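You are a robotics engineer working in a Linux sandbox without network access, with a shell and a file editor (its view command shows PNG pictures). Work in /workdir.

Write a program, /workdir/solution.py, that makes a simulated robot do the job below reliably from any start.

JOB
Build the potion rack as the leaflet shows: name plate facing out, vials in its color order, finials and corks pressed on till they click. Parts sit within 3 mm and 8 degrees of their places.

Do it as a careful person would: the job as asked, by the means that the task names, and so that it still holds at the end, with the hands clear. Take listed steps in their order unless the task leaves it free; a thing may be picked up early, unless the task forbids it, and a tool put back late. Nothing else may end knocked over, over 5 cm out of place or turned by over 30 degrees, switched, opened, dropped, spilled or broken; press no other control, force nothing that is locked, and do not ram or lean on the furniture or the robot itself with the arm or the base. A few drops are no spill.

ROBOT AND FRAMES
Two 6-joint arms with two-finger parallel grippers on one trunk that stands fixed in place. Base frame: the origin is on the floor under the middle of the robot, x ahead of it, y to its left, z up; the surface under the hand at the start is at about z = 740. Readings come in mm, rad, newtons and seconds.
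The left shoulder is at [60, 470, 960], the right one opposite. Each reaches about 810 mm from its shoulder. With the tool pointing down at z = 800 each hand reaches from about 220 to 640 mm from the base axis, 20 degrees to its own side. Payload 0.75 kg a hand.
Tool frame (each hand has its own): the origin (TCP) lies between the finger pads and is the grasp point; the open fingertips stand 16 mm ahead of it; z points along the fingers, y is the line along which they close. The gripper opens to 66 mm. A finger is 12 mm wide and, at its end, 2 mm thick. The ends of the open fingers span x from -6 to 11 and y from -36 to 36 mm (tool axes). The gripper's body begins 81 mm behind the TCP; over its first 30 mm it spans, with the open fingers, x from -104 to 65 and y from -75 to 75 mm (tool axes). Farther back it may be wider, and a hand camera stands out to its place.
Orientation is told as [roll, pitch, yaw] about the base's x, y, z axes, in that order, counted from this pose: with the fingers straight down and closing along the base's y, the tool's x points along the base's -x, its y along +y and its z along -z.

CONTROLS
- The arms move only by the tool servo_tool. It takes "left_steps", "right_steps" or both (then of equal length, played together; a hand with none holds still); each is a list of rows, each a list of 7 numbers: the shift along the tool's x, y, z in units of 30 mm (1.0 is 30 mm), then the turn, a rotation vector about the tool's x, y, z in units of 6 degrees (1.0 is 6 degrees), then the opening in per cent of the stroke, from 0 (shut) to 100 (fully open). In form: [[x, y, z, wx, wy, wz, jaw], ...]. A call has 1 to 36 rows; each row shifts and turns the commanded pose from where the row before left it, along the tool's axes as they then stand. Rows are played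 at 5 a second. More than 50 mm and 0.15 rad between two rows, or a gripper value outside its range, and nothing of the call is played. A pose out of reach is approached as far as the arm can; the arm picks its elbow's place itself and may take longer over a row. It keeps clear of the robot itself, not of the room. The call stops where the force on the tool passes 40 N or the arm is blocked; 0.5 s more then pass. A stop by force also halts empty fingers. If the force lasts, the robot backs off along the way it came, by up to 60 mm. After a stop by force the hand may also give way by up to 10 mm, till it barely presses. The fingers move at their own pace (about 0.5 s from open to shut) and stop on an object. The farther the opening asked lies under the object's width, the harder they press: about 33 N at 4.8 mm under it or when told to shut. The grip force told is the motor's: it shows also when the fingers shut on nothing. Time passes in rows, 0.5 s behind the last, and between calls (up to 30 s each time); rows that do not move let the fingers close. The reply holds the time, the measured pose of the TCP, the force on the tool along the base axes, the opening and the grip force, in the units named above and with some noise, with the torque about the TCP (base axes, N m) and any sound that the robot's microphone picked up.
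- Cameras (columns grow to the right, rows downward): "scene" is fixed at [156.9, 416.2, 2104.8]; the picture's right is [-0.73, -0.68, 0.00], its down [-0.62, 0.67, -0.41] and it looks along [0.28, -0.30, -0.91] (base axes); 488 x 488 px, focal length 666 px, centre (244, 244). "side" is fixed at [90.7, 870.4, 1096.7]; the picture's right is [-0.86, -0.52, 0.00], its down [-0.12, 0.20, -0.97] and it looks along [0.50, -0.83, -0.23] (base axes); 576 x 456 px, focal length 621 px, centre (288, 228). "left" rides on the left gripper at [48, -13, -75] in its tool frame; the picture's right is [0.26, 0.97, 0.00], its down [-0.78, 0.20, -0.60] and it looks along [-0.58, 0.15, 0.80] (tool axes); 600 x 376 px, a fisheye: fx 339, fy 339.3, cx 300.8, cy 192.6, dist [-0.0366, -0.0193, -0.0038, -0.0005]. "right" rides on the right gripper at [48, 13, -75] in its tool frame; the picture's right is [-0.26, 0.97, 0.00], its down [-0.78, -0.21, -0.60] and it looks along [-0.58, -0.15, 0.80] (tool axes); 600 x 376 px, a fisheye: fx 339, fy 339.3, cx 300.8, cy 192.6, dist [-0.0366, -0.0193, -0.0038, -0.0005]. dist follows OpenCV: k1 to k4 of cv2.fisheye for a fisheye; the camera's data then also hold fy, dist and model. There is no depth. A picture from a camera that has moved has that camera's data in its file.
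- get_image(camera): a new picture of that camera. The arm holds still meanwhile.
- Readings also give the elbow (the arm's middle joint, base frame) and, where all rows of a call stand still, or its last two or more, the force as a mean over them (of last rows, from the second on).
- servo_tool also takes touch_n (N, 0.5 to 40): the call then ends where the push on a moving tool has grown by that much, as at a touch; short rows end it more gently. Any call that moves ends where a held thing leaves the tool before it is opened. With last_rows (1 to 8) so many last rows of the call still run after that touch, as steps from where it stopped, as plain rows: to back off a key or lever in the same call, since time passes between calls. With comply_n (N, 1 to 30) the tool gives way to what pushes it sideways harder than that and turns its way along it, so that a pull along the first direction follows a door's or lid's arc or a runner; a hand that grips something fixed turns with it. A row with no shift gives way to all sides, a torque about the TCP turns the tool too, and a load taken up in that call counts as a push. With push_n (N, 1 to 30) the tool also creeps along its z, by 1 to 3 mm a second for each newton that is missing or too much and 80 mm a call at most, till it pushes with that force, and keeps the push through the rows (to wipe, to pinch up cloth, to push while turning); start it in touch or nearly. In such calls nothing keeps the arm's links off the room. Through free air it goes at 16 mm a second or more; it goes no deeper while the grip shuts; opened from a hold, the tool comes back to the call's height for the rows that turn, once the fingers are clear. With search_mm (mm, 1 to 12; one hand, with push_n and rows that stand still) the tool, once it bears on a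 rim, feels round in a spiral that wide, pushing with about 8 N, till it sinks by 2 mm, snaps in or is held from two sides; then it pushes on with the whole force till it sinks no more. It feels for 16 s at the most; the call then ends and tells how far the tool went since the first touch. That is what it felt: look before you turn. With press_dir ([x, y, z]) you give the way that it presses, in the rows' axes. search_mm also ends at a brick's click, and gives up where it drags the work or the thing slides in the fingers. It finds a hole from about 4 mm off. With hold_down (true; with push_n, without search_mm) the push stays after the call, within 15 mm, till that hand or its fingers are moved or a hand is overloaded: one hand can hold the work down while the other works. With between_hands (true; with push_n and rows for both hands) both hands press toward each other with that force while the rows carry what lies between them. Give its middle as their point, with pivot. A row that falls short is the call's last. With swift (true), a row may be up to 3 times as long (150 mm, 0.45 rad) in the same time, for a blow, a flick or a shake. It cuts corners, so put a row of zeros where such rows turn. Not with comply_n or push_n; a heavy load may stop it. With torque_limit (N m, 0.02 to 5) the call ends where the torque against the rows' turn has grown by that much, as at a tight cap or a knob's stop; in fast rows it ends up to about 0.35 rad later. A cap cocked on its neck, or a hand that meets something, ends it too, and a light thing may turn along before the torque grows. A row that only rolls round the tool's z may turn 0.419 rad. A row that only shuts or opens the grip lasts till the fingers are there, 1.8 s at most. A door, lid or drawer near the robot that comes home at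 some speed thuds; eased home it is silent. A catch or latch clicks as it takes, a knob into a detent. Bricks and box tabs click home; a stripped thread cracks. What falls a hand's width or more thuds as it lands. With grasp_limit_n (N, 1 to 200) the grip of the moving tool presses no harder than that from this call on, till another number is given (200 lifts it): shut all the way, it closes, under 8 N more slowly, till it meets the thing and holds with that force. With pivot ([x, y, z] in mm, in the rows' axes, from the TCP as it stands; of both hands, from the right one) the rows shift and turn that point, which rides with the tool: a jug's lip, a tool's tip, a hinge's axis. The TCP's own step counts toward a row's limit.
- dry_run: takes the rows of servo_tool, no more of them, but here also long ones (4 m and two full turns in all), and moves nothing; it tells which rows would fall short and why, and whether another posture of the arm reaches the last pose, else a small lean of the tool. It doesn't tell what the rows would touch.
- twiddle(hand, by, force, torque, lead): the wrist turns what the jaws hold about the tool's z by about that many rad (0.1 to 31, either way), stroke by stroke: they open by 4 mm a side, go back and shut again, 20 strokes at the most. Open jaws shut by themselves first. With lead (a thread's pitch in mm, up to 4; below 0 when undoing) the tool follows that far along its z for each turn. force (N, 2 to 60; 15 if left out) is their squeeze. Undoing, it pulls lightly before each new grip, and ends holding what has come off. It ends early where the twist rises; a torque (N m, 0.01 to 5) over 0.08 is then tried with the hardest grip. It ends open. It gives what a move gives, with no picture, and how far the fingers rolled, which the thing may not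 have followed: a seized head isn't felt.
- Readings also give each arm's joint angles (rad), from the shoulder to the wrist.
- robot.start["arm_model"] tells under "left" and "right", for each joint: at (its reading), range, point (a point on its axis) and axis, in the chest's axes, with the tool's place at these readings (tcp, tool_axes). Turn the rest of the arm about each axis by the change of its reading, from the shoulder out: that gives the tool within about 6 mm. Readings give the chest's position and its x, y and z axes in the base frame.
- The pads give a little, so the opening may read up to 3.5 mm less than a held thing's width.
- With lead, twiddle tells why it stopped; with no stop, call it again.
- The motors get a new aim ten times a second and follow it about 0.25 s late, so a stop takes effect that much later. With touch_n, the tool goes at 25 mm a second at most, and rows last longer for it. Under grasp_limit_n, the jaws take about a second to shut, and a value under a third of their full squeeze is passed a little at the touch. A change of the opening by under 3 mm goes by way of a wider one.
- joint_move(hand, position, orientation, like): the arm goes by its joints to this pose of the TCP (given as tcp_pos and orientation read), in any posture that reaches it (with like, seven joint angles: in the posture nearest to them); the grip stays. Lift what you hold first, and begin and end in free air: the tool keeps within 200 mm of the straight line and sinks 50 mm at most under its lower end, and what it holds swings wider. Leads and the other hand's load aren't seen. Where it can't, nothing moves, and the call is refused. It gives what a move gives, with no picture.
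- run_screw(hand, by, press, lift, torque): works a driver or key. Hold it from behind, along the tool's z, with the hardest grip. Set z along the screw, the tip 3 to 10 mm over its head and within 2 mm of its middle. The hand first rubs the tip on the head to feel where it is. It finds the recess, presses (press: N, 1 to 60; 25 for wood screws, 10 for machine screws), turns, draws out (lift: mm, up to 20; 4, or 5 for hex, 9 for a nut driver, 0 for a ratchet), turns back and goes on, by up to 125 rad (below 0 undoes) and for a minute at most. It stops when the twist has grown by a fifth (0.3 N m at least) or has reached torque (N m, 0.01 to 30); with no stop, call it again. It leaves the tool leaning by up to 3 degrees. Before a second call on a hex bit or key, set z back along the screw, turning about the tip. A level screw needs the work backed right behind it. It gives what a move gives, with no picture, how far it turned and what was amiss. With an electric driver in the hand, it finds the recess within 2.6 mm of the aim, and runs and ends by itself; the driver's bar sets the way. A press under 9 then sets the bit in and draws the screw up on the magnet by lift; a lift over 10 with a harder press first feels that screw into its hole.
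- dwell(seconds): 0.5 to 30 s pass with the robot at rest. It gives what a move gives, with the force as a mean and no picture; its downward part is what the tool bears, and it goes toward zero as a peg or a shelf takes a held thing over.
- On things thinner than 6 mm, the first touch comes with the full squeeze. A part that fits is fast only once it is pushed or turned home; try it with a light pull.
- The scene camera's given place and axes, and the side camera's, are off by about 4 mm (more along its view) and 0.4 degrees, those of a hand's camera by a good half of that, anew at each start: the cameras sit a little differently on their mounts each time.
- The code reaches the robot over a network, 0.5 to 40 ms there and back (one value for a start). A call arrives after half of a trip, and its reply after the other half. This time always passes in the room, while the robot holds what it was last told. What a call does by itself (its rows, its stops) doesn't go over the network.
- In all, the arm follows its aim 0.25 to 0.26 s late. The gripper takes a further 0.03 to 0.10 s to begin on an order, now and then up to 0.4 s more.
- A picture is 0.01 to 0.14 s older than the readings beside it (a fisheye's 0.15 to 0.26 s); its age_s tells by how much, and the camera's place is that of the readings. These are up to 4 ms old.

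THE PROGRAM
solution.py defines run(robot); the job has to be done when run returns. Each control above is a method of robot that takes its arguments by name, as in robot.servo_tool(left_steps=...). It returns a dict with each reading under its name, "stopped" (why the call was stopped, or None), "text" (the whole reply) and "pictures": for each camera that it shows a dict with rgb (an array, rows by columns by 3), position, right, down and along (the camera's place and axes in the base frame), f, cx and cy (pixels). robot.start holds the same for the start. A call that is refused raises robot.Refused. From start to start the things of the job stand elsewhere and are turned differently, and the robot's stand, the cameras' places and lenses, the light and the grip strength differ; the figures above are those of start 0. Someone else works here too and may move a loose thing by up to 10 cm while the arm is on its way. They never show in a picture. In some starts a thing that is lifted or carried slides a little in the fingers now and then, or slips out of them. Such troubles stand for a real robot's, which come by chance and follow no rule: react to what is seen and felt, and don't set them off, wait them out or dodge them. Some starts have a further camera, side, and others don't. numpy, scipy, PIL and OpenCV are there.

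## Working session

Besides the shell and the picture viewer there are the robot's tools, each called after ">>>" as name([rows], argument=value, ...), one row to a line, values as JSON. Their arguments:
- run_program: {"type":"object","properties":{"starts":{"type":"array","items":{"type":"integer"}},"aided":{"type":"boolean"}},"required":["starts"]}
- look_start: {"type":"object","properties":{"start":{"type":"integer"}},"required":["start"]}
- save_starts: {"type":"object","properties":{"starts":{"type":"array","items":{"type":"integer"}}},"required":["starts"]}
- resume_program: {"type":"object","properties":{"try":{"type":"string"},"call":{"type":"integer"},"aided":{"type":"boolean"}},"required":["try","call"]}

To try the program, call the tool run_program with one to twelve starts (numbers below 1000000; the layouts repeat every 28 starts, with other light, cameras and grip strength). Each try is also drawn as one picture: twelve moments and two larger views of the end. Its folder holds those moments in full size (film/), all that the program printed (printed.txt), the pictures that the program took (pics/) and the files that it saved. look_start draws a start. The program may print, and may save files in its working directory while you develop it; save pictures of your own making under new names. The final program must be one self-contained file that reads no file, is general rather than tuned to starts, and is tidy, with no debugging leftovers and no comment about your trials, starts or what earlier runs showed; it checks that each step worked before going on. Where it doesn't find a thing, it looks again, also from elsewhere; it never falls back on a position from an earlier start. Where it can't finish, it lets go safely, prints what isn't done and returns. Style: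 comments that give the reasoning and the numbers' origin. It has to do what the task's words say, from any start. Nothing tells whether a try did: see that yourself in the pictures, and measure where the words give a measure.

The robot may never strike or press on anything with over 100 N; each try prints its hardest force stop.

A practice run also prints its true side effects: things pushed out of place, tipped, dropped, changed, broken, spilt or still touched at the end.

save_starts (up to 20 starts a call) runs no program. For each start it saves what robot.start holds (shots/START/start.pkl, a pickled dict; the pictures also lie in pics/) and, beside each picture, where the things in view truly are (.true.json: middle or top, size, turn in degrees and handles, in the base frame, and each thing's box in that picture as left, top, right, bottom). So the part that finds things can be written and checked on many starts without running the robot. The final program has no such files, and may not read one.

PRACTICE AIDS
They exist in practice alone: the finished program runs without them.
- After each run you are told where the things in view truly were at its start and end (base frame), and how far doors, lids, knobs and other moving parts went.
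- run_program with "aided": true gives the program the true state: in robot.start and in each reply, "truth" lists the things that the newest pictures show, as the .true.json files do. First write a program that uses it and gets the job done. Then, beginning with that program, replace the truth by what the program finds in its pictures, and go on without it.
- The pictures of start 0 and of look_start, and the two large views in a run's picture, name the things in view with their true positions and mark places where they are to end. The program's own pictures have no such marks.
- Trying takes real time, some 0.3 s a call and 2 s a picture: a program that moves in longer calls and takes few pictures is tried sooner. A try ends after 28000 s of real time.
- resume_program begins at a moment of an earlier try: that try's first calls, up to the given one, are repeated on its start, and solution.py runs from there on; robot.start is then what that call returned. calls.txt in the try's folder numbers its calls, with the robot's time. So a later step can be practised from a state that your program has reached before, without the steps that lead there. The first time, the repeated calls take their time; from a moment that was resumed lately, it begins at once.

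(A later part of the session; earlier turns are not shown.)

>>> run_program(starts=[57,63,65,72,75,76], aided=true)

```text
start 57: the program ran to its end; ended at 1000 s after 490 calls; force stops 0; side effects: none; picture: runs/019_start57/film.png
truly, at the start (base frame, mm): name plate middle [520.0, -170.0, 771.0], turned -90.0 degrees; rack rail middle [550.0, 60.0, 765.0], turned -90.0 degrees; turned post middle [425.0, 396.0, 773.0], turned -155.0 degrees; turned post middle [611.0, 355.0, 773.0], turned -87.0 degrees; red vial middle [332.0, 278.0, 795.0], turned -51.0 degrees; yellow vial middle [252.0, 221.0, 784.0], turned 146.0 degrees; green vial middle [479.0, 261.0, 795.0], turned -57.0 degrees; blue vial middle [326.0, 424.0, 784.0], turned 174.0 degrees; purple vial middle [316.0, 190.0, 795.0], turned -101.0 degrees; acorn finial middle [317.0, -114.0, 766.0], turned 35.0 degrees; acorn finial middle [626.0, -153.0, 752.0], turned 95.0 degrees; cork stopper middle [296.0, -278.0, 763.0], turned -49.0 degrees; cork stopper middle [329.0, 26.0, 763.0], turned 24.0 degrees; cork stopper middle [611.0, -179.0, 752.0], turned 173.0 degrees; cork stopper middle [236.0, -157.0, 752.0], turned -124.0 degrees; cork stopper middle [464.0, -344.0, 752.0], turned 81.0 degrees
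truly, at the end (base frame, mm): name plate middle [390.0, 37.0, 779.0], turned -90.0 degrees; rack rail middle [431.0, 36.0, 809.0], turned -90.0 degrees; turned post middle [430.0, -85.0, 791.0], turned 102.0 degrees; turned post middle [431.0, 159.0, 791.0], turned -124.0 degrees; red vial middle [431.0, 122.0, 809.0], turned 173.0 degrees; yellow vial middle [431.0, 79.0, 809.0], turned -22.0 degrees; green vial middle [431.0, 36.0, 809.0], turned 3.0 degrees; blue vial middle [431.0, -7.0, 809.0], turned 53.0 degrees; purple vial middle [431.0, -50.0, 809.0], turned 133.0 degrees; acorn finial middle [430.0, -85.0, 829.0], turned -75.0 degrees; acorn finial middle [431.0, 159.0, 829.0], turned 110.0 degrees; cork stopper middle [431.0, -50.0, 855.0], turned 114.0 degrees; cork stopper middle [431.0, 122.0, 855.0], turned -71.0 degrees; cork stopper middle [431.0, 79.0, 855.0], turned -76.0 degrees; cork stopper middle [431.0, 36.0, 855.0], turned -46.0 degrees; cork stopper middle [431.0, -7.0, 855.0], turned 71.0 degrees
The rack is built.
built 16 calls 490 sim 1000 real 1614 (robot 1428) cpu 167

start 63: the program ran to its end; ended at 1041 s after 537 calls; force stops 0; side effects: none; picture: runs/019_start63/film.png
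truly, at the start (base frame, mm): name plate middle [570.0, -170.0, 771.0], turned -90.0 degrees; rack rail middle [600.0, 60.0, 765.0], turned -90.0 degrees; turned post middle [401.0, 185.0, 784.0], turned 92.0 degrees; turned post middle [303.0, 182.0, 773.0], turned 102.0 degrees; red vial middle [687.0, 315.0, 784.0], turned -125.0 degrees; yellow vial middle [455.0, 411.0, 784.0], turned 107.0 degrees; green vial middle [392.0, 362.0, 795.0], turned 167.0 degrees; blue vial middle [690.0, 202.0, 777.0], turned -65.0 degrees; purple vial middle [605.0, 240.0, 795.0], turned 163.0 degrees; acorn finial middle [339.0, -105.0, 766.0], turned 163.0 degrees; acorn finial middle [659.0, -155.0, 755.0], turned 119.0 degrees; cork stopper middle [349.0, 88.0, 763.0], turned -170.0 degrees; cork stopper middle [403.0, -313.0, 752.0], turned 88.0 degrees; cork stopper middle [626.0, -206.0, 763.0], turned -35.0 degrees; cork stopper middle [507.0, -220.0, 763.0], turned -178.0 degrees; cork stopper middle [575.0, -290.0, 763.0], turned 38.0 degrees
truly, at the end (base frame, mm): name plate middle [438.0, 36.0, 779.0], turned -90.0 degrees; rack rail middle [478.0, 35.0, 809.0], turned -90.0 degrees; turned post middle [477.0, -86.0, 791.0], turned -5.0 degrees; turned post middle [479.0, 157.0, 791.0], turned 25.0 degrees; red vial middle [479.0, 121.0, 809.0], turned 114.0 degrees; yellow vial middle [478.0, 78.0, 809.0], turned -34.0 degrees; green vial middle [477.0, 35.0, 809.0], turned 41.0 degrees; blue vial middle [477.0, -8.0, 809.0], turned -32.0 degrees; purple vial middle [477.0, -51.0, 809.0], turned -94.0 degrees; acorn finial middle [477.0, -86.0, 829.0], turned 99.0 degrees; acorn finial middle [479.0, 157.0, 829.0], turned -130.0 degrees; cork stopper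 middle [479.0, 121.0, 855.0], turned 33.0 degrees; cork stopper middle [477.0, 35.0, 855.0], turned 68.0 degrees; cork stopper middle [477.0, -51.0, 855.0], turned -9.0 degrees; cork stopper middle [477.0, -8.0, 855.0], turned -156.0 degrees; cork stopper middle [478.0, 78.0, 855.0], turned 112.0 degrees
rail: the purple is no longer where it was
The rack is built.
built 16 calls 537 sim 1041 real 1675 (robot 1515) cpu 142

start 65: the program ran to its end; ended at 1284 s after 640 calls; force stops 0; side effects: none; picture: runs/019_start65/film.png
truly, at the start (base frame, mm): name plate middle [520.0, -170.0, 771.0], turned -90.0 degrees; rack rail middle [550.0, 60.0, 765.0], turned -90.0 degrees; turned post middle [307.0, 393.0, 773.0], turned -143.0 degrees; turned post middle [315.0, 239.0, 784.0], turned -89.0 degrees; red vial middle [565.0, 234.0, 795.0], turned -170.0 degrees; yellow vial middle [456.0, 399.0, 784.0], turned -170.0 degrees; green vial middle [629.0, 272.0, 784.0], turned 180.0 degrees; blue vial middle [508.0, 280.0, 795.0], turned 119.0 degrees; purple vial middle [258.0, 211.0, 784.0], turned 140.0 degrees; acorn finial middle [621.0, -250.0, 752.0], turned -95.0 degrees; acorn finial middle [357.0, -319.0, 755.0], turned 30.0 degrees; cork stopper middle [407.0, -334.0, 752.0], turned 82.0 degrees; cork stopper middle [245.0, -213.0, 752.0], turned -176.0 degrees; cork stopper middle [608.0, -175.0, 750.0], turned -156.0 degrees; cork stopper middle [468.0, -147.0, 763.0], turned -132.0 degrees; cork stopper middle [554.0, -136.0, 763.0], turned 110.0 degrees
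truly, at the end (base frame, mm): name plate middle [391.0, 35.0, 779.0], turned -90.0 degrees; rack rail middle [431.0, 34.0, 809.0], turned -90.0 degrees; turned post middle [430.0, -88.0, 791.0], turned 123.0 degrees; turned post middle [431.0, 156.0, 791.0], turned -169.0 degrees; red vial middle [432.0, 120.0, 809.0], turned 44.0 degrees; yellow vial middle [431.0, 77.0, 809.0], turned -169.0 degrees; green vial middle [431.0, 34.0, 809.0], turned -4.0 degrees; blue vial middle [430.0, -9.0, 809.0], turned 3.0 degrees; purple vial middle [430.0, -52.0, 809.0], turned 21.0 degrees; acorn finial middle [431.0, 156.0, 829.0], turned -67.0 degrees; acorn finial middle [430.0, -88.0, 829.0], turned 82.0 degrees; cork stopper middle [432.0, 120.0, 855.0], turned 177.0 degrees; cork stopper middle [430.0, -9.0, 855.0], turned 56.0 degrees; cork stopper middle [431.0, 77.0, 855.0], turned -177.0 degrees; cork stopper middle [430.0, -52.0, 855.0], turned 136.0 degrees; cork stopper middle [431.0, 34.0, 855.0], turned -116.0 degrees
finials: no way for the left hand
red vial: the red can't be seen in the hand
green vial: the green has slipped too far in the fingers
corks: the cork is no longer where it was
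corks: the cork was not caught
The rack is built.
built 16 calls 640 sim 1284 real 2043 (robot 1813) cpu 212

start 72: the program ran to its end; ended at 1136 s after 575 calls; force stops 0; side effects: none; picture: runs/019_start72/film.png
truly, at the start (base frame, mm): name plate middle [570.0, -220.0, 771.0], turned -90.0 degrees; rack rail middle [600.0, 10.0, 765.0], turned -90.0 degrees; turned post middle [691.0, 261.0, 750.0], turned -93.0 degrees; turned post middle [384.0, -16.0, 784.0], turned 168.0 degrees; red vial middle [689.0, 104.0, 757.0], turned 98.0 degrees; yellow vial middle [357.0, 217.0, 795.0], turned -145.0 degrees; green vial middle [355.0, 140.0, 795.0], turned -159.0 degrees; blue vial middle [297.0, 241.0, 784.0], turned 28.0 degrees; purple vial middle [517.0, 220.0, 795.0], turned 77.0 degrees; acorn finial middle [388.0, -401.0, 755.0], turned 163.0 degrees; acorn finial middle [348.0, -78.0, 766.0], turned 122.0 degrees; cork stopper middle [360.0, -187.0, 763.0], turned 71.0 degrees; cork stopper middle [395.0, -73.0, 763.0], turned -143.0 degrees; cork stopper middle [553.0, -117.0, 763.0], turned 78.0 degrees; cork stopper middle [687.0, -317.0, 752.0], turned 21.0 degrees; cork stopper middle [626.0, -218.0, 763.0], turned -122.0 degrees
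truly, at the end (base frame, mm): name plate middle [441.0, -14.0, 779.0], turned -90.0 degrees; rack rail middle [480.0, -15.0, 809.0], turned -90.0 degrees; turned post middle [480.0, 107.0, 791.0], turned -12.0 degrees; turned post middle [480.0, -136.0, 791.0], turned 136.0 degrees; red vial middle [479.0, 72.0, 809.0], turned -152.0 degrees; yellow vial middle [481.0, 28.0, 809.0], turned 102.0 degrees; green vial middle [480.0, -14.0, 809.0], turned 73.0 degrees; blue vial middle [480.0, -58.0, 809.0], turned 100.0 degrees; purple vial middle [480.0, -100.0, 809.0], turned 37.0 degrees; acorn finial middle [480.0, -136.0, 829.0], turned 124.0 degrees; acorn finial middle [480.0, 107.0, 829.0], turned 153.0 degrees; cork stopper middle [480.0, -100.0, 855.0], turned 108.0 degrees; cork stopper middle [479.0, 72.0, 855.0], turned -84.0 degrees; cork stopper middle [480.0, -14.0, 855.0], turned 60.0 degrees; cork stopper middle [481.0, 28.0, 855.0], turned 71.0 degrees; cork stopper middle [480.0, -58.0, 855.0], turned -82.0 degrees
green vial: the green is no longer where it was
blue vial: the blue has slipped too far in the fingers
The rack is built.
built 16 calls 575 sim 1136 real 1749 (robot 1539) cpu 192

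start 75: the program ran to its end; ended at 1073 s after 565 calls; force stops 0; side effects: none; picture: runs/019_start75/film.png
truly, at the start (base frame, mm): name plate middle [520.0, -170.0, 771.0], turned -90.0 degrees; rack rail middle [550.0, 60.0, 765.0], turned -90.0 degrees; turned post middle [292.0, 379.0, 773.0], turned 52.0 degrees; turned post middle [348.0, 412.0, 750.0], turned -2.0 degrees; red vial middle [317.0, 251.0, 795.0], turned -116.0 degrees; yellow vial middle [325.0, -17.0, 795.0], turned -175.0 degrees; green vial middle [526.0, 265.0, 795.0], turned 38.0 degrees; blue vial middle [409.0, 216.0, 795.0], turned 75.0 degrees; purple vial middle [556.0, 382.0, 792.0], turned 12.0 degrees; acorn finial middle [576.0, -130.0, 766.0], turned -139.0 degrees; acorn finial middle [282.0, -60.0, 766.0], turned -81.0 degrees; cork stopper middle [332.0, -309.0, 750.0], turned -66.0 degrees; cork stopper middle [410.0, -156.0, 763.0], turned -92.0 degrees; cork stopper middle [614.0, -241.0, 752.0], turned 110.0 degrees; cork stopper middle [339.0, -180.0, 763.0], turned 81.0 degrees; cork stopper middle [621.0, 70.0, 750.0], turned 89.0 degrees
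truly, at the end (base frame, mm): name plate middle [392.0, 34.0, 779.0], turned -90.0 degrees; rack rail middle [431.0, 34.0, 809.0], turned -89.0 degrees; turned post middle [431.0, 156.0, 791.0], turned -25.0 degrees; turned post middle [433.0, -89.0, 791.0], turned 124.0 degrees; red vial middle [430.0, 120.0, 809.0], turned -136.0 degrees; yellow vial middle [431.0, 77.0, 809.0], turned 79.0 degrees; green vial middle [431.0, 34.0, 809.0], turned -94.0 degrees; blue vial middle [432.0, -10.0, 809.0], turned -42.0 degrees; purple vial middle [432.0, -53.0, 809.0], turned 114.0 degrees; acorn finial middle [433.0, -89.0, 829.0], turned -141.0 degrees; acorn finial middle [431.0, 156.0, 829.0], turned -118.0 degrees; cork stopper middle [431.0, 77.0, 855.0], turned 71.0 degrees; cork stopper middle [431.0, 34.0, 855.0], turned -71.0 degrees; cork stopper middle [432.0, -10.0, 855.0], turned 71.0 degrees; cork stopper middle [432.0, -53.0, 855.0], turned -143.0 degrees; cork stopper middle [430.0, 120.0, 855.0], turned -38.0 degrees
blue vial: the blue is no longer where it was
purple vial: the purple has slipped too far in the fingers
The rack is built.
built 16 calls 565 sim 1072 real 1790 (robot 1612) cpu 167

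start 76: the program ran to its end; ended at 156 s after 87 calls; force stops 0; side effects: none; picture: runs/019_start76/film.png
truly, at the start (base frame, mm): name plate middle [570.0, -170.0, 771.0], turned -90.0 degrees; rack rail middle [600.0, 60.0, 765.0], turned -90.0 degrees; turned post middle [688.0, 145.0, 753.0], turned -99.0 degrees; turned post middle [304.0, 117.0, 773.0], turned -25.0 degrees; red vial middle [364.0, 245.0, 795.0], turned -75.0 degrees; yellow vial middle [374.0, 397.0, 784.0], turned 150.0 degrees; green vial middle [531.0, 254.0, 795.0], turned 21.0 degrees; blue vial middle [526.0, 410.0, 753.0], turned -173.0 degrees; purple vial middle [473.0, 413.0, 784.0], turned 101.0 degrees; acorn finial middle [289.0, -67.0, 755.0], turned 90.0 degrees; acorn finial middle [338.0, -171.0, 766.0], turned 35.0 degrees; cork stopper middle [349.0, -112.0, 763.0], turned -1.0 degrees; cork stopper middle [620.0, -287.0, 763.0], turned -110.0 degrees; cork stopper middle [657.0, -105.0, 752.0], turned 169.0 degrees; cork stopper middle [469.0, -343.0, 752.0], turned 176.0 degrees; cork stopper middle [695.0, -222.0, 752.0], turned 21.0 degrees
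truly, at the end (base frame, mm): name plate middle [439.0, 35.0, 779.0], turned -90.0 degrees; rack rail middle [600.0, 60.0, 765.0], turned -90.0 degrees; turned post middle [688.0, 145.0, 753.0], turned -99.0 degrees; turned post middle [479.0, 157.0, 791.0], turned -91.0 degrees; red vial middle [364.0, 245.0, 795.0], turned -75.0 degrees; yellow vial middle [374.0, 397.0, 784.0], turned 150.0 degrees; green vial middle [531.0, 254.0, 795.0], turned 21.0 degrees; blue vial middle [526.0, 410.0, 753.0], turned -173.0 degrees; purple vial middle [473.0, 413.0, 784.0], turned 101.0 degrees; acorn finial middle [289.0, -67.0, 755.0], turned 90.0 degrees; acorn finial middle [338.0, -171.0, 766.0], turned 35.0 degrees; cork stopper middle [349.0, -112.0, 763.0], turned -1.0 degrees; cork stopper middle [620.0, -287.0, 763.0], turned -110.0 degrees; cork stopper middle [657.0, -105.0, 752.0], turned 169.0 degrees; cork stopper middle [469.0, -343.0, 752.0], turned 176.0 degrees; cork stopper middle [695.0, -222.0, 752.0], turned 21.0 degrees
Traceback (most recent call last):
AttributeError: 'list' object has no attribute 'shape'

During handling of the above exception, another exception occurred:

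Traceback (most recent call last):
  File "solution.py", line 2194, in run
    else: _run(F['spy'])
          ~~~~^^^^^^^^^^
  File "solution.py", line 2086, in run
    build(cell)
    ~~~~~^^^^^^
  File "solution.py", line 2069, in build
    troubled, leg = False, next_leg(cell, seats)
                           ~~~~~~~~^^^^^^^^^^^^^
  File "solution.py", line 2029, in next_leg
    leg = rescue(cell, coming) or plan(cell, parts, seats)
                                  ~~~~^^^^^^^^^^^^^^^^^^^^
  File "solution.py", line 2168, in plan
    if not leg: note('== NO PLAN',[(p.kind,p.centre,p.axis) for p in parts]); return leg
                ~~~~^^^^^^^^^^^^^^^^^^^^^^^^^^^^^^^^^^^^^^^^^^^^^^^^^^^^^^^^
  File "solution.py", line 2123, in note
    s=' '.join(map(fmt,a))
  File "solution.py", line 2118, in fmt
    if isinstance(a,(list,np.ndarray)) and np.shape(a)==(3,) and not isinstance(a[0],str): return '[%.1f %.1f %.1f]'%tuple(a)
                                           ~~~~~~~~^^^
ValueError: setting an array element with a sequence. The requested array has an inhomogeneous shape after 2 dimensions. The detected shape was (1, 3) + inhomogeneous part.
built 2 calls 87 sim 155 real 258 (robot 215) cpu 40
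```

```bash
cd /workdir; for s in 57 63 65; do echo "=== $s"; grep -v "  look" runs/019_start$s/log.txt | grep "SETB\|NUDG\|RESTART\|review\|recovered\|pop\|thud" | cut -c1-200; done
```

```text
=== 57
 441   882 NUDGED right [0.6 0.9 7.6]
 486   986 review post 0.00 0.00
 486   986 review post -1.00 0.00
 486   986 review finial 0.72 0.77
 486   986 review finial 0.10 0.13
 486   986 review red 0.42 0.38
 486   986 review yellow 0.67 0.64
 486   986 review green 0.92 0.65
 486   986 review blue 0.84 0.65
 486   986 review purple 0.64 0.71
 486   986 review cork 0.79 1.86
 486   986 review cork 0.94 2.84
 486   986 review cork 0.86 2.18
 486   986 review cork 0.80 3.25
 486   986 review cork 0.93 3.11
=== 63
 124   230 !! SETBACK the purple is no longer where it was
 130   242    recovered; lost []
 533  1027 review post -0.47 0.03
 533  1027 review post 0.64 0.12
 533  1027 review finial 0.84 1.85
 533  1027 review finial 0.73 0.84
 533  1027 review red 0.76 0.84
 533  1027 review yellow 0.78 0.91
 533  1027 review green 0.78 1.00
 533  1027 review blue 0.88 1.27
 533  1027 review purple 0.79 1.52
 533  1027 review cork 0.89 2.28
 533  1027 review cork 0.80 2.48
 533  1027 review cork 0.84 2.91
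 533  1027 review cork 0.88 2.63
 533  1027 review cork 0.93 2.22
=== 65
  55   112 NUDGED right [1.0 1.1 3.8]
 186   346 !! SETBACK no way for the left hand
 188   351    recovered; lost []
 227   436 !! SETBACK the red can't be seen in the hand
 240   470    recovered; lost []
 349   643 !! SETBACK the green has slipped too far in the fingers
 363   687    recovered; lost []
 476   883 !! SETBACK the cork is no longer where it was
 486   912    recovered; lost []
 491   925 !! SETBACK the cork was not caught
 501   955    recovered; lost []
 589  1158 NUDGED right [0.1 -0.8 5.0]
 636  1270 review post 0.17 0.05
 636  1270 review post -0.11 0.04
 636  1270 review finial 0.57 0.41
 636  1270 review finial 0.86 0.91
 636  1270 review red 0.59 1.09
 636  1270 review yellow 0.81 1.24
 636  1270 review green 0.66 1.09
 636  1270 review blue 0.69 0.93
 636  1270 review purple 0.66 0.55
 636  1270 review cork 0.69 1.85
 636  1270 review cork 0.84 2.83
 636  1270 review cork 0.83 2.89
 636  1270 review cork 0.81 3.03
 636  1270 review cork 0.61 2.57
```

```bash
cd /workdir && for s in 72 75 76; do echo "=== $s"; grep -v "  look" runs/019_start$s/log.txt | grep "SETB\|NUDG\|RESTART\|recovered\|pop\|thud" | cut -c1-200; done; for s in 57 63 65 72 75; do grep review runs/019_start$s/log.txt | awk '{printf "%s %s/%s  ", $4,$5,$6}'; echo; done; tail -5 runs/019_start76/log.txt | cut -c1-200
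```

```text
=== 72
  55   109 NUDGED right [1.1 1.0 4.0]
  88   171 NUDGED right [1.8 0.7 5.8]
 299   603 NUDGED left [0.4 -0.4 4.0]
 301   607 !! SETBACK the green is no longer where it was
 308   617    recovered; lost []
 336   680 NUDGED left [0.6 -1.2 4.3]
 349   712 !! SETBACK the blue has slipped too far in the fingers
 361   736    recovered; lost []
=== 75
   7    12   RESTART left 0.39 242 0.87 548 [7.1 -19.9 5.3 | 0.6 -0.8 -0.2]
  63   124 NUDGED right [0.9 0.6 4.1]
 198   351 NUDGED right [1.1 1.4 3.8]
 303   537 !! SETBACK the blue is no longer where it was
 310   547    recovered; lost []
 354   642 !! SETBACK the purple has slipped too far in the fingers
 366   670    recovered; lost []
=== 76
post 0.00/0.00  post -1.00/0.00  finial 0.72/0.77  finial 0.10/0.13  red 0.42/0.38  yellow 0.67/0.64  green 0.92/0.65  blue 0.84/0.65  purple 0.64/0.71  cork 0.79/1.86  cork 0.94/2.84  cork 0.86/2.18  cork 0.80/3.25  cork 0.93/3.11  
post -0.47/0.03  post 0.64/0.12  finial 0.84/1.85  finial 0.73/0.84  red 0.76/0.84  yellow 0.78/0.91  green 0.78/1.00  blue 0.88/1.27  purple 0.79/1.52  cork 0.89/2.28  cork 0.80/2.48  cork 0.84/2.91  cork 0.88/2.63  cork 0.93/2.22  
post 0.17/0.05  post -0.11/0.04  finial 0.57/0.41  finial 0.86/0.91  red 0.59/1.09  yellow 0.81/1.24  green 0.66/1.09  blue 0.69/0.93  purple 0.66/0.55  cork 0.69/1.85  cork 0.84/2.83  cork 0.83/2.89  cork 0.81/3.03  cork 0.61/2.57  
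post -0.21/0.04  post -0.22/0.04  finial 0.60/0.30  finial 0.89/1.69  red 0.69/0.98  yellow 0.74/0.86  green 0.57/0.90  blue 0.82/0.77  purple 0.89/0.51  cork 0.83/1.14  cork 0.76/1.64  cork 0.89/2.16  cork 0.86/1.93  cork 0.88/2.39  
post 0.04/0.05  post -0.19/0.04  finial 0.28/0.37  finial 0.69/1.58  red 0.67/0.78  yellow 0.83/1.10  green 0.71/1.19  blue 0.79/1.22  purple 0.82/1.07  cork 0.76/2.78  cork 0.83/3.38  cork 0.84/3.03  cork 0.78/2.51  cork 0.65/1.70  
  78   148 down [-0.8 0.2 0.9 | -0.2 0.2 0.0] [1.6 -1.5 2.2]
  79   149 press 3 [-0.6 -0.0 0.3 | -0.4 0.2 0.1] [-0.2 -0.4 6.7]
  83   152 measure post 2 fit#8 [81, 83] share 0.48 n 82 [0.4 -0.1 -0.1 | 0.2 1.1 -0.0] in hand [3.7 0.2 41.8]
  83   152 is [-0.7 -0.0 0.0 | -0.4 1.4 -0.0] rack [-0.2 -0.5 0.0 | -0.0 -0.0 0.2] | est-true [0.5 -0.3 0.0] tilt 1
  87   156 left post rack [-0.1 -0.5 0.0 | -0.0 -0.0 0.2] fit#9 [86, 87] share 0.61 n 102 [-0.1 0.2 -0.9 | 0.1 0.6 0.0] | est-true [0.3 -0.3 -0.9] tilt 0
```

```bash
cd /workdir && f(){ awk -v a=$2 -v b=$3 '$1>=a && $1<=b' runs/019_start$1/log.txt | cut -c1-210; echo; }; f 65 165 260; f 65 325 385
```

```text
 165   294 TEXT heard: snap
 165   294 press 3 [0.7 0.2 0.7 | 0.1 -0.2 0.1] [-0.4 0.2 5.9]
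 170   298 left finial rack [0.4 -0.1 0.0 | 0.0 -0.0 0.2] fit#21 [169, 170] share 0.62 n 56 [-0.4 1.0 0.1 | -0.0 -0.2 -0.0] | est-true [-0.6 0.9 0.6] tilt 0
 170   298 == PLAN finial [190.5 -285.6 751.5] tilt 89 right cost 11.7 pick [184.8 -284.7 760.0] h-8 t8 put [-108.4 -78.0 771.5] h179 t7 spot 8.7s
 173   318 confirm finial fit#22 [173] share 0.46 n 25 [2.1 -0.9 0.0 | -0.0 -0.2 -2.3] | est-true [1.6 -1.5 -0.5] tilt 90
 176   323 at [0.9 0.9 0.4 | 0.3 -0.2 0.1]
 177   324 gripped 22.20 | est-true [2.0 -0.3 -0.8] tilt 90
 181   339 measure finial 1 fit#23 [181] share 0.69 n 44 [1.8 -0.1 0.8 | 0.1 6.7 1.4] in hand [-13.4 0.3 8.1]
 181   339 is [4.3 -0.0 7.2 | 0.0 6.1 1.6] | est-true [-0.6 -0.4 0.9] tilt 91
 184   344 set [0.9 0.3 0.4 | 0.1 -0.2 -0.1] [0.6 2.0 0.9] | est-true [-0.0 0.3 1.4] tilt 98
 186   346 == PLAN finial [-113.0 -77.7 763.4] tilt 90 left cost 5.6 pick [-115.8 -77.7 771.9] h0 t45 put [1.2 130.3 832.2] h-97 t44 SEAT 1.3s
 186   346 !! SETBACK no way for the left hand
 188   351    recovered; lost []
 188   351 == PLAN finial [-113.0 -77.7 763.4] tilt 90 left cost 7.0 pick [-116.8 -77.7 771.3] h0 t15 put [-7.7 120.8 833.2] h7 t75 SEAT 1.3s
 191   364 confirm finial fit#24 [191] share 0.96 n 53 [1.8 -0.3 0.1 | -0.0 -0.1 1.0] | est-true [-0.3 -0.0 0.5] tilt 90
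 193   368 at [-0.4 0.7 0.1 | 0.5 0.1 0.4]
 194   369 gripped 22.60 | est-true [0.3 0.0 0.9] tilt 90
 200   388 measure finial 2 fit#25 [198, 200] share 0.65 n 62 [1.2 0.3 -0.4 | -0.2 -0.4 0.0] in hand [17.2 0.7 13.8]
 200   388 is [0.3 -1.5 21.2 | -0.7 -0.1 -0.0] rack [0.5 -0.3 0.0 | 0.0 -0.0 0.1] | est-true [-0.4 -0.6 0.7] tilt 1
 202   391 hover 0.6 [0.1 0.5 -1.2 | -0.1 0.1 0.3]
 203   393 dip [-0.5 0.0 -3.3] [-1.5 1.3 1.6] True
 204   394 down [-0.0 -0.6 1.6 | -0.1 -0.1 0.1] [-1.3 3.5 2.8]
 205   395 TEXT heard: snap
 205   395 press 3 [-0.2 -0.6 0.4 | 0.0 0.0 -0.0] [-1.2 1.4 7.8]
 210   399 left finial rack [0.6 -0.8 0.0 | 0.0 -0.0 -0.1] fit#26 [209, 210] share 0.68 n 62 [-0.4 -0.1 0.5 | -0.2 -0.4 -0.0] | est-true [-0.4 -0.9 1.0] tilt 0
 210   399 == PLAN red [135.1 199.1 795.0] tilt 0 left cost 0.0 pick [133.1 196.8 823.0] h-108 t0 put [-0.1 82.4 838.0] h58 t0 SEAT 0.4s
 213   410 confirm red fit#27 [213] share 0.50 n 34 [-3.2 -3.3 0.0 | -0.0 -0.0 -0.0] | est-true [-3.1 -3.2 0.0] tilt 0
 214   414 at [-0.1 -1.3 0.6 | -0.4 0.3 -0.3]
 215   414 gripped 24.30 | est-true [-2.5 -2.9 -0.8] tilt 1
 222   429 measure red 2 fit#28 [221, 222] share 0.89 n 149 [0.6 3.8 2.8 | 0.9 0.7 0.0] in hand [8.6 -1.0 68.4]
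 222   429 is [0.7 4.1 60.5 | 1.0 0.8 0.0] rack [0.3 0.0 0.0 | 0.0 -0.0 -0.0] | est-true [-0.3 -0.7 1.5] tilt 1
 224   432 hover 0.2 [0.1 0.1 0.4 | -0.2 -0.3 1.8]
 225   435 slid [-4.8 -3.5 -4.0] [1.1 -0.5 1.9]
 226   436 dip [-6.5 -2.6 -8.9] [-0.2 0.7 1.5] False
 227   436   look left board 0.85 n 111 rack 0.63 n 122 [-0.3 -0.4 -0.7 | 0.1 0.1 -0.1] slid [0.4 -0.3 0.0]
 227   436 measure red 0
 227   436 !! SETBACK the red can't be seen in the hand
 233   461 measure red 1 fit#29 [233] share 0.93 n 71 [1.8 -0.2 -0.6 | -0.3 0.9 -0.1] in hand [10.5 -0.6 69.3]
 233   461 is [1.8 0.0 6.0 | -0.2 0.7 -0.0] | est-true [0.3 0.1 0.0] tilt 0
 236   465 set [1.3 -1.3 0.4 | -0.3 -0.4 0.1] [1.6 -2.8 -0.4] | est-true [0.5 0.6 0.5] tilt 1
 240   470    recovered; lost []
 240   470 == PLAN red [-112.5 -1.4 795.5] tilt 0 left cost 0.0 pick [-115.2 0.4 823.5] h-34 t0 put [2.7 88.1 838.0] h75 t0 SEAT 0.4s
 242   475 confirm red fit#30 [242] share 0.37 n 27 [0.7 -1.9 0.0 | -0.0 -0.0 -0.0] | est-true [0.2 -0.3 0.5] tilt 0
 244   478 at [0.9 -0.5 0.6 | -0.2 -0.1 -0.1]
 245   479 gripped 24.60 | est-true [1.1 -0.4 0.4] tilt 1
 249   495   look left board 0.98 n 193 rack 0.69 n 45 [-0.3 0.3 -1.0 | 0.2 -0.1 0.0] slid [0.0 0.0 0.0]
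 253   502 measure red 2 fit#31 [251, 253] share 0.85 n 135 [-0.0 -0.4 0.6 | 0.1 -1.5 -0.0] in hand [1.0 -2.3 70.2]
 253   502 is [0.5 1.9 55.5 | 0.4 -1.0 -0.0] rack [0.3 -0.4 0.0 | 0.0 -0.0 0.0] | est-true [0.0 0.1 0.5] tilt 0
 255   505 hover 0.4 [0.3 -0.0 1.2 | -0.2 -0.2 5.3]
 256   507 slid [-2.9 -1.6 -4.8] [-1.6 3.5 0.4]
 257   509 dip [-4.0 -0.8 -11.1] [-1.9 2.6 1.2] True
 258   512 down [-0.5 -0.9 2.9 | -0.3 0.2 -0.3] [1.1 -0.3 10.5]
 259   514 press 3 [0.2 -0.9 2.6 | -0.4 0.1 -0.1] [-0.4 0.8 12.4]

 326   609 confirm green fit#41 [326] share 0.52 n 27 [-0.9 -2.4 -0.0 | 0.0 0.0 0.0] | est-true [-1.0 -2.7 -0.0] tilt 0
 329   614 at [0.2 -0.6 0.4 | 0.1 0.3 0.3]
 330   615 gripped 24.80 | est-true [0.3 -1.0 0.1] tilt 3
 337   627 measure green 2 fit#42 [335, 337] share 0.82 n 134 [0.7 0.3 1.5 | -0.3 -1.7 -0.0] in hand [-5.5 -3.7 68.5]
 337   627 is [1.0 2.6 56.2 | 0.2 -1.3 -0.0] rack [0.8 -1.0 0.0 | 0.0 -0.0 -0.1] | est-true [-0.3 -0.6 0.1] tilt 2
 342   634 hover 0.6 [0.3 -0.8 1.6 | -0.1 -0.2 -1.3]
 343   636 slid [-6.9 -1.6 -6.4] [-5.1 6.7 -0.8]
 344   638 dip [-7.0 -1.8 -13.4] [2.7 -1.5 2.2] False
 345   638   look left board 0.84 n 172 rack 0.57 n 82 [0.3 -0.1 0.2 | 0.0 0.1 0.0] slid [0.4 1.1 -0.0]
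 347   640   look right board 0.99 n 252 rack 0.50 n 203 [0.3 -0.4 0.7 | 0.0 0.1 0.2] slid [0.0 0.0 0.0]
 349   643   look right board 0.93 n 442 rack 0.45 n 234 [0.0 0.3 -0.7 | 0.1 -0.0 -0.1] slid [0.0 0.0 0.0]
 349   643 measure green 2 fit#43 [347, 349] share 0.78 n 123 [-0.6 -1.7 9.8 | 1.4 0.0 0.1] in hand [-4.8 -2.6 58.5]
 349   643 is [-8.2 -2.8 44.3 | 6.0 -3.1 -0.0] rack [1.2 0.1 0.0 | 0.0 -0.0 0.0] | est-true [-0.4 -2.2 10.0] tilt 7
 349   643 !! SETBACK the green has slipped too far in the fingers
 356   678 measure green 1 fit#44 [356] share 0.93 n 66 [-1.6 -0.6 -9.5 | -0.6 1.2 -0.0] in hand [-9.6 -1.6 69.1]
 356   678 is [0.2 -0.8 1.1 | -0.6 0.5 -0.0] | est-true [-0.4 0.7 1.1] tilt 1
 359   682 set [1.4 -1.3 1.2 | -0.3 -0.6 0.0] [-0.5 1.2 -0.9] | est-true [-0.3 0.6 1.2] tilt 1
 363   687    recovered; lost []
 363   687 == PLAN green [-112.3 -1.4 796.2] tilt 0 left cost 0.1 pick [-114.2 -0.5 824.5] h153 t6 put [1.8 -2.0 838.3] h-69 t7 SEAT 0.5s
 366   695 confirm green fit#45 [366] share 0.63 n 54 [1.8 -0.1 0.1 | -0.0 -0.0 0.0] | est-true [1.5 -0.5 1.2] tilt 0
 368   699 at [-0.2 0.2 -1.2 | 0.0 -0.2 0.1]
 369   700 gripped 24.40 | est-true [1.4 -0.3 1.1] tilt 0
 377   718 measure green 2 fit#46 [375, 377] share 0.84 n 139 [0.9 -0.8 0.8 | 0.8 -0.4 -0.0] in hand [9.0 1.3 67.4]
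 377   718 is [1.2 0.1 56.5 | 0.4 -0.3 -0.0] rack [0.6 -0.6 0.0 | 0.0 -0.0 -0.1] | est-true [0.6 0.2 1.5] tilt 1
 378   720 hover 0.8 [-0.9 0.9 -1.1 | 0.2 0.2 0.2]
 379   722 slid [-5.7 0.3 -6.8] [1.1 0.6 1.3]
 380   724 dip [-5.7 0.3 -13.0] [-1.6 3.1 -0.3] True
 381   728 down [0.2 -0.5 3.8 | -0.1 -0.0 0.1] [1.5 -1.1 9.0]
 382   729 press 3 [0.8 -1.8 3.8 | -0.4 -0.1 0.1] [1.2 -0.3 11.0]
 384   730   look left board 0.98 n 242 rack 0.35 n 44 [-0.2 0.2 -0.1 | 0.0 0.1 -0.0] slid [0.0 0.0 0.0]
```

```bash
cd /workdir && f(){ awk -v a=$2 -v b=$3 '$1>=a && $1<=b' runs/019_start$1/log.txt | cut -c1-210; echo; }; f 65 470 530;  f 72 330 385; f 75 335 390
```

```text
 473   878   look left board 0.98 n 347 rack 0.78 n 43 [-0.1 0.5 0.1 | -0.0 0.0 0.0] slid [-1.2 0.5 -0.0]
 474   878 left purple rack [-1.1 -0.1 0.0 | 0.0 -0.0 0.4] fit#59 [473, 474] share 0.52 n 30 [1.1 0.4 0.1 | 0.1 -0.6 0.0] | est-true [-0.4 1.2 1.1] tilt 0
 474   878 == PLAN cork [-185.3 -248.4 752.0] tilt 0 right cost 0.7 pick [-183.3 -246.1 772.5] h-108 t0 put [-1.7 -88.9 876.5] h80 t0 SEAT 2.4s
 476   883 confirm cork fit#60 [476] share 0.29 n 2 [-1.3 -3.5 -0.0 | -0.0 -0.0 0.0] | est-true [-1.6 -3.8 -0.0] tilt 0
 476   883 !! SETBACK the cork is no longer where it was
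 486   912    recovered; lost []
 486   912 == PLAN cork [123.8 -171.9 763.0] tilt 0 right cost 0.7 pick [121.1 -175.0 783.0] h49 t7 put [-3.7 -85.1 876.0] h-23 t7 SEAT 2.5s
 488   920 confirm cork fit#61 [488] share 0.79 n 26 [0.4 0.7 0.0 | 0.0 -0.0 -0.0] | est-true [0.3 -0.2 0.0] tilt 0
 490   924 at [0.1 0.9 0.7 | 0.3 0.6 0.3]
 491   925 gripped 0.10 | est-true [1.9 -54.2 1.0] tilt 90
 491   925 !! SETBACK the cork was not caught
 501   955    recovered; lost []
 501   955 == PLAN cork [37.9 -182.2 763.0] tilt 0 right cost 0.7 pick [38.2 -180.5 783.8] h79 t7 put [2.1 -87.5 876.8] h-17 t7 SEAT 2.5s
 503   964 confirm cork fit#62 [503] share 0.88 n 35 [-0.1 -0.1 0.0 | -0.0 -0.0 0.0] | est-true [-0.2 -0.3 0.0] tilt 0
 505   967 at [-0.6 0.2 -0.9 | -0.2 0.6 0.1]
 506   968 gripped 19.50 | est-true [-0.6 -0.1 -0.9] tilt 0
 510   983   look right board 1.00 n 247 rack 0.62 n 52 [0.2 0.3 0.1 | 0.2 -0.0 -0.0] slid [0.0 0.0 0.0]
 512   988 measure cork 2 fit#63 [510, 512] share 0.78 n 47 [-0.5 0.1 0.4 | -0.8 -1.4 -0.0] in hand [5.8 0.3 30.0]
 512   988 is [0.2 -0.2 19.0 | -0.8 -1.3 -0.0] rack [0.5 -0.8 0.0 | 0.0 -0.0 -0.1] | est-true [0.3 0.1 -0.0] tilt 0
 514   990 hover 0.8 [-0.0 0.3 -1.2 | -0.6 0.2 6.5]
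 515   992 dip [-0.3 0.7 -4.2] [-0.6 -1.8 1.5] True
 516   994 TEXT heard: snap
 516   994 down [0.4 0.3 -1.0 | 0.1 0.1 -0.4] [5.1 4.1 9.2]
 521   997   look right board 0.99 n 253 rack 0.64 n 72 [0.4 0.4 0.2 | -0.0 0.1 -0.1] slid [-0.1 -0.2 0.0]
 521   997 left cork rack [0.5 -0.4 0.0 | 0.0 -0.0 -0.2] fit#64 [520, 521] share 0.72 n 48 [-0.2 0.4 -0.9 | 0.2 -0.7 0.0] | est-true [-0.0 1.0 0.1] tilt 0
 521   997 == PLAN cork [-185.2 -248.0 752.0] tilt 0 right cost 1.1 pick [-185.7 -247.8 773.0] h154 t15 put [0.8 -43.2 877.0] h27 t15 SEAT 1.7s
 523  1007 confirm cork fit#65 [523] share 0.78 n 14 [0.6 -1.1 -0.0 | -0.0 0.0 -0.0] | est-true [0.3 -1.2 -0.0] tilt 0
 524  1010 at [0.0 -0.0 -0.6 | -0.2 -0.0 0.1]
 525  1011 gripped 19.40 | est-true [0.5 0.2 -0.4] tilt 1

 331   669 measure green 2 fit#40 [329, 331] share 0.74 n 54 [-0.4 -0.0 -0.7 | -0.7 0.6 0.0] in hand [27.0 -0.6 65.9]
 331   669 is [-0.5 -0.6 0.0 | -0.5 0.7 -0.0] rack [-0.2 0.9 0.0 | -0.0 -0.0 -0.1] | est-true [-0.1 -0.3 1.0] tilt 1
 335   673 left green rack [-0.5 0.6 0.0 | -0.0 -0.0 -0.2] fit#41 [334, 335] share 0.70 n 86 [0.1 -0.8 -1.0 | 0.4 0.2 -0.0] | est-true [-0.4 -1.2 0.0] tilt 0
 335   673 == PLAN blue [-182.7 255.8 784.0] tilt 0 left cost 3.7 pick [-186.1 248.7 808.3] h64 t37 put [-2.0 -34.6 834.3] h-79 t37 SEAT 0.4s
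 336   680 NUDGED left [0.6 -1.2 4.3]
 338   684 confirm blue fit#42 [338] share 0.49 n 30 [0.5 -0.4 0.0 | -0.0 0.0 0.0] | est-true [0.8 -0.5 0.0] tilt 0
 340   688 at [0.8 0.5 -1.6 | 0.3 -0.9 -0.1]
 341   689 gripped 24.50 | est-true [0.2 -0.5 0.0] tilt 1
 347   707   look right board 0.98 n 616 rack 0.66 n 348 [0.2 0.3 0.4 | -0.2 0.3 0.2] slid [0.1 -0.1 0.0]
 349   712 measure blue 2 fit#43 [347, 349] share 0.85 n 155 [0.8 -0.6 0.3 | 1.2 -0.7 -0.1] in hand [-33.0 -2.8 54.6]
 349   712 is [1.3 0.3 55.9 | 1.2 -0.3 0.0] rack [-0.2 0.6 0.0 | -0.0 -0.0 -0.2] | est-true [0.7 0.0 0.9] tilt 1
 349   712 !! SETBACK the blue has slipped too far in the fingers
 354   726 measure blue 2 fit#44 [353, 354] share 1.00 n 129 [-0.5 -1.1 -0.8 | 1.5 0.1 -0.0] in hand [-36.5 -1.8 56.8]
 354   726 is [2.2 -1.7 11.8 | 1.3 -0.6 -0.0] | est-true [-0.3 -1.7 0.8] tilt 1
 357   730 set [-1.7 -0.6 1.0 | -0.4 0.3 -0.1] [-3.9 1.9 -0.6] | est-true [0.2 -1.8 0.1] tilt 3
 361   736    recovered; lost []
 361   736 == PLAN blue [88.2 179.2 796.1] tilt 0 left cost 4.0 pick [89.9 180.1 824.4] h22 t7 put [-113.1 10.4 823.3] h-59 t7 spot 1.7s
 363   743 confirm blue fit#45 [363] share 0.64 n 51 [-0.9 -0.6 0.0 | -0.0 0.0 -0.0] | est-true [-0.7 -0.4 1.1] tilt 0
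 364   746 at [0.2 -0.8 -1.1 | 0.0 0.0 -0.1]
 365   747 gripped 24.60 | est-true [-0.1 -0.1 1.0] tilt 1
 370   758 measure blue 1 fit#46 [370] share 0.89 n 83 [0.8 -1.7 -3.7 | 0.8 0.6 0.0] in hand [9.7 -0.2 72.7]
 370   758 is [-0.5 -2.4 3.4 | 0.8 0.5 -0.0] | est-true [-0.1 -2.0 1.4] tilt 0
 373   762 set [-1.3 -1.6 1.7 | -0.2 -0.0 -0.3] [-0.9 1.2 0.3] | est-true [-0.3 -1.8 1.7] tilt 0
 375   765 == PLAN blue [-115.3 10.2 796.7] tilt 0 right cost 0.3 pick [-114.5 6.3 824.2] h100 t7 put [-1.7 -46.3 837.5] h69 t7 SEAT 0.4s
 378   778   look right board 0.97 n 264 rack 0.68 n 84 [0.3 -0.2 -0.4 | 0.1 -0.0 0.1] slid [0.0 -0.0 0.0]
 378   778 confirm blue fit#47 [378] share 0.46 n 26 [0.5 1.3 0.0 | -0.0 -0.0 0.0] | est-true [0.2 -0.5 1.7] tilt 0
 379   781 at [0.1 -0.8 0.3 | -0.2 -0.0 -0.1]
 380   782 gripped 24.70 | est-true [0.2 -0.1 1.3] tilt 0

 335   603   look right board 0.99 n 374 rack 0.61 n 288 [-0.2 -0.0 0.7 | 0.0 0.2 -0.3] slid [0.5 -0.3 -0.0]
 336   603 measure blue 2 fit#42 [335, 336] share 0.86 n 83 [-0.4 0.9 -0.4 | 1.0 0.4 0.0] in hand [23.1 -0.8 67.3]
 336   603 is [1.0 -0.2 -0.1 | 0.8 0.0 0.0] rack [1.5 -0.3 0.0 | 0.0 -0.0 0.3] | est-true [-0.3 0.9 0.9] tilt 1
 340   607 left blue rack [1.7 -0.2 0.0 | 0.0 -0.0 0.3] fit#43 [339, 340] share 0.77 n 96 [0.9 -0.3 -0.1 | 0.3 -0.2 0.0] | est-true [-0.2 0.5 0.9] tilt 0
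 340   607 == PLAN purple [126.0 346.9 791.5] tilt 22 left cost 1.2 pick [126.1 355.8 818.5] h88 t7 put [1.7 -84.4 838.3] h-77 t29 SEAT 0.5s
 342   616   look left board 0.69 n 144 rack 0.00 n 0 [0.3 0.4 0.2 | -0.2 -0.1 -0.3] slid [0.0 0.0 0.0]
 342   616 confirm purple fit#44 [342] share 0.89 n 87 [0.1 1.0 0.9 | 2.3 -0.4 0.1] | est-true [0.1 0.9 1.4] tilt 21
 344   620 at [0.4 0.0 -0.7 | -0.0 0.4 0.1]
 345   621 gripped 24.50 | est-true [0.6 1.0 1.4] tilt 21
 352   639   look right board 0.99 n 446 rack 0.65 n 209 [0.3 -0.0 -0.3 | 0.0 -0.0 -0.0] slid [0.1 -0.1 0.0]
 354   642 measure purple 2 fit#45 [352, 354] share 0.65 n 112 [0.1 0.2 1.6 | 3.4 0.7 0.0] in hand [35.3 0.6 57.7]
 354   642 is [-1.6 4.5 58.1 | 3.5 0.8 0.0] rack [1.7 -0.4 0.0 | 0.0 -0.0 0.3] | est-true [0.1 0.4 1.0] tilt 2
 354   642 !! SETBACK the purple has slipped too far in the fingers
 359   661 measure purple 1 fit#46 [359] share 0.99 n 81 [1.1 -0.2 -0.1 | -0.3 -0.8 -0.0] in hand [34.9 -1.0 60.2]
 359   661 is [2.8 1.4 8.9 | 0.0 -1.2 0.0] | est-true [0.9 0.4 0.9] tilt 2
 362   665 set [0.2 -1.4 1.3 | -0.3 0.3 -0.0] [0.8 -0.2 -0.6] | est-true [1.1 0.5 1.3] tilt 0
 366   670    recovered; lost []
 366   670 == PLAN purple [-113.9 -1.5 796.3] tilt 0 right cost 0.0 pick [-111.8 0.9 824.3] h-131 t0 put [1.2 -89.3 838.0] h52 t0 SEAT 0.5s
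 369   681 confirm purple fit#47 [369] share 0.42 n 27 [0.2 0.2 0.0 | -0.0 0.0 -0.0] | est-true [0.2 0.7 1.3] tilt 0
 370   684 at [0.4 0.3 0.2 | -0.2 -0.3 0.3]
 371   684 gripped 24.70 | est-true [0.2 1.4 0.9] tilt 1
 378   702 measure purple 2 fit#48 [376, 378] share 0.90 n 138 [0.5 -0.3 0.7 | -0.0 -0.1 -0.0] in hand [4.3 0.7 70.1]
 378   702 is [-0.4 -0.6 56.2 | -0.9 0.6 -0.0] rack [1.8 -0.7 0.0 | 0.0 -0.0 0.3] | est-true [-0.6 0.4 1.2] tilt 1
 379   705 hover 0.8 [-0.4 -1.0 -2.3 | -0.1 -0.0 -0.1]
 380   707 slid [-4.5 1.0 -6.3] [2.9 3.3 1.1]
 381   708 dip [-6.5 -0.4 -13.3] [-3.4 -4.2 0.6] False
 383   708   look left board 0.93 n 273 rack 0.45 n 192 [-0.1 0.1 -0.2 | -0.0 0.1 0.0] slid [0.0 0.0 0.0]
 385   711   look left board 0.97 n 306 rack 0.64 n 385 [-1.1 -0.9 -1.7 | -0.0 -0.3 -0.0] slid [-0.1 -0.2 -0.0]
 385   711 measure purple 2 fit#49 [383, 385] share 0.83 n 85 [0.0 -0.2 -2.8 | -0.9 0.4 -0.1] in hand [2.7 0.9 72.5]
 385   711 is [-6.5 -2.0 31.7 | -5.7 -2.4 -0.0] rack [1.7 -0.6 0.0 | 0.0 -0.0 0.4] | est-true [-0.0 -0.2 -1.6] tilt 6
 387   716 hover 0.8 [-0.5 0.7 -0.2 | -0.3 0.7 -7.8]
 388   718 slid [6.7 -3.1 -2.2] [-2.1 -1.7 -0.3]
 389   719 dip [7.9 -4.4 -3.6] [-4.4 -3.8 4.7] False
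```

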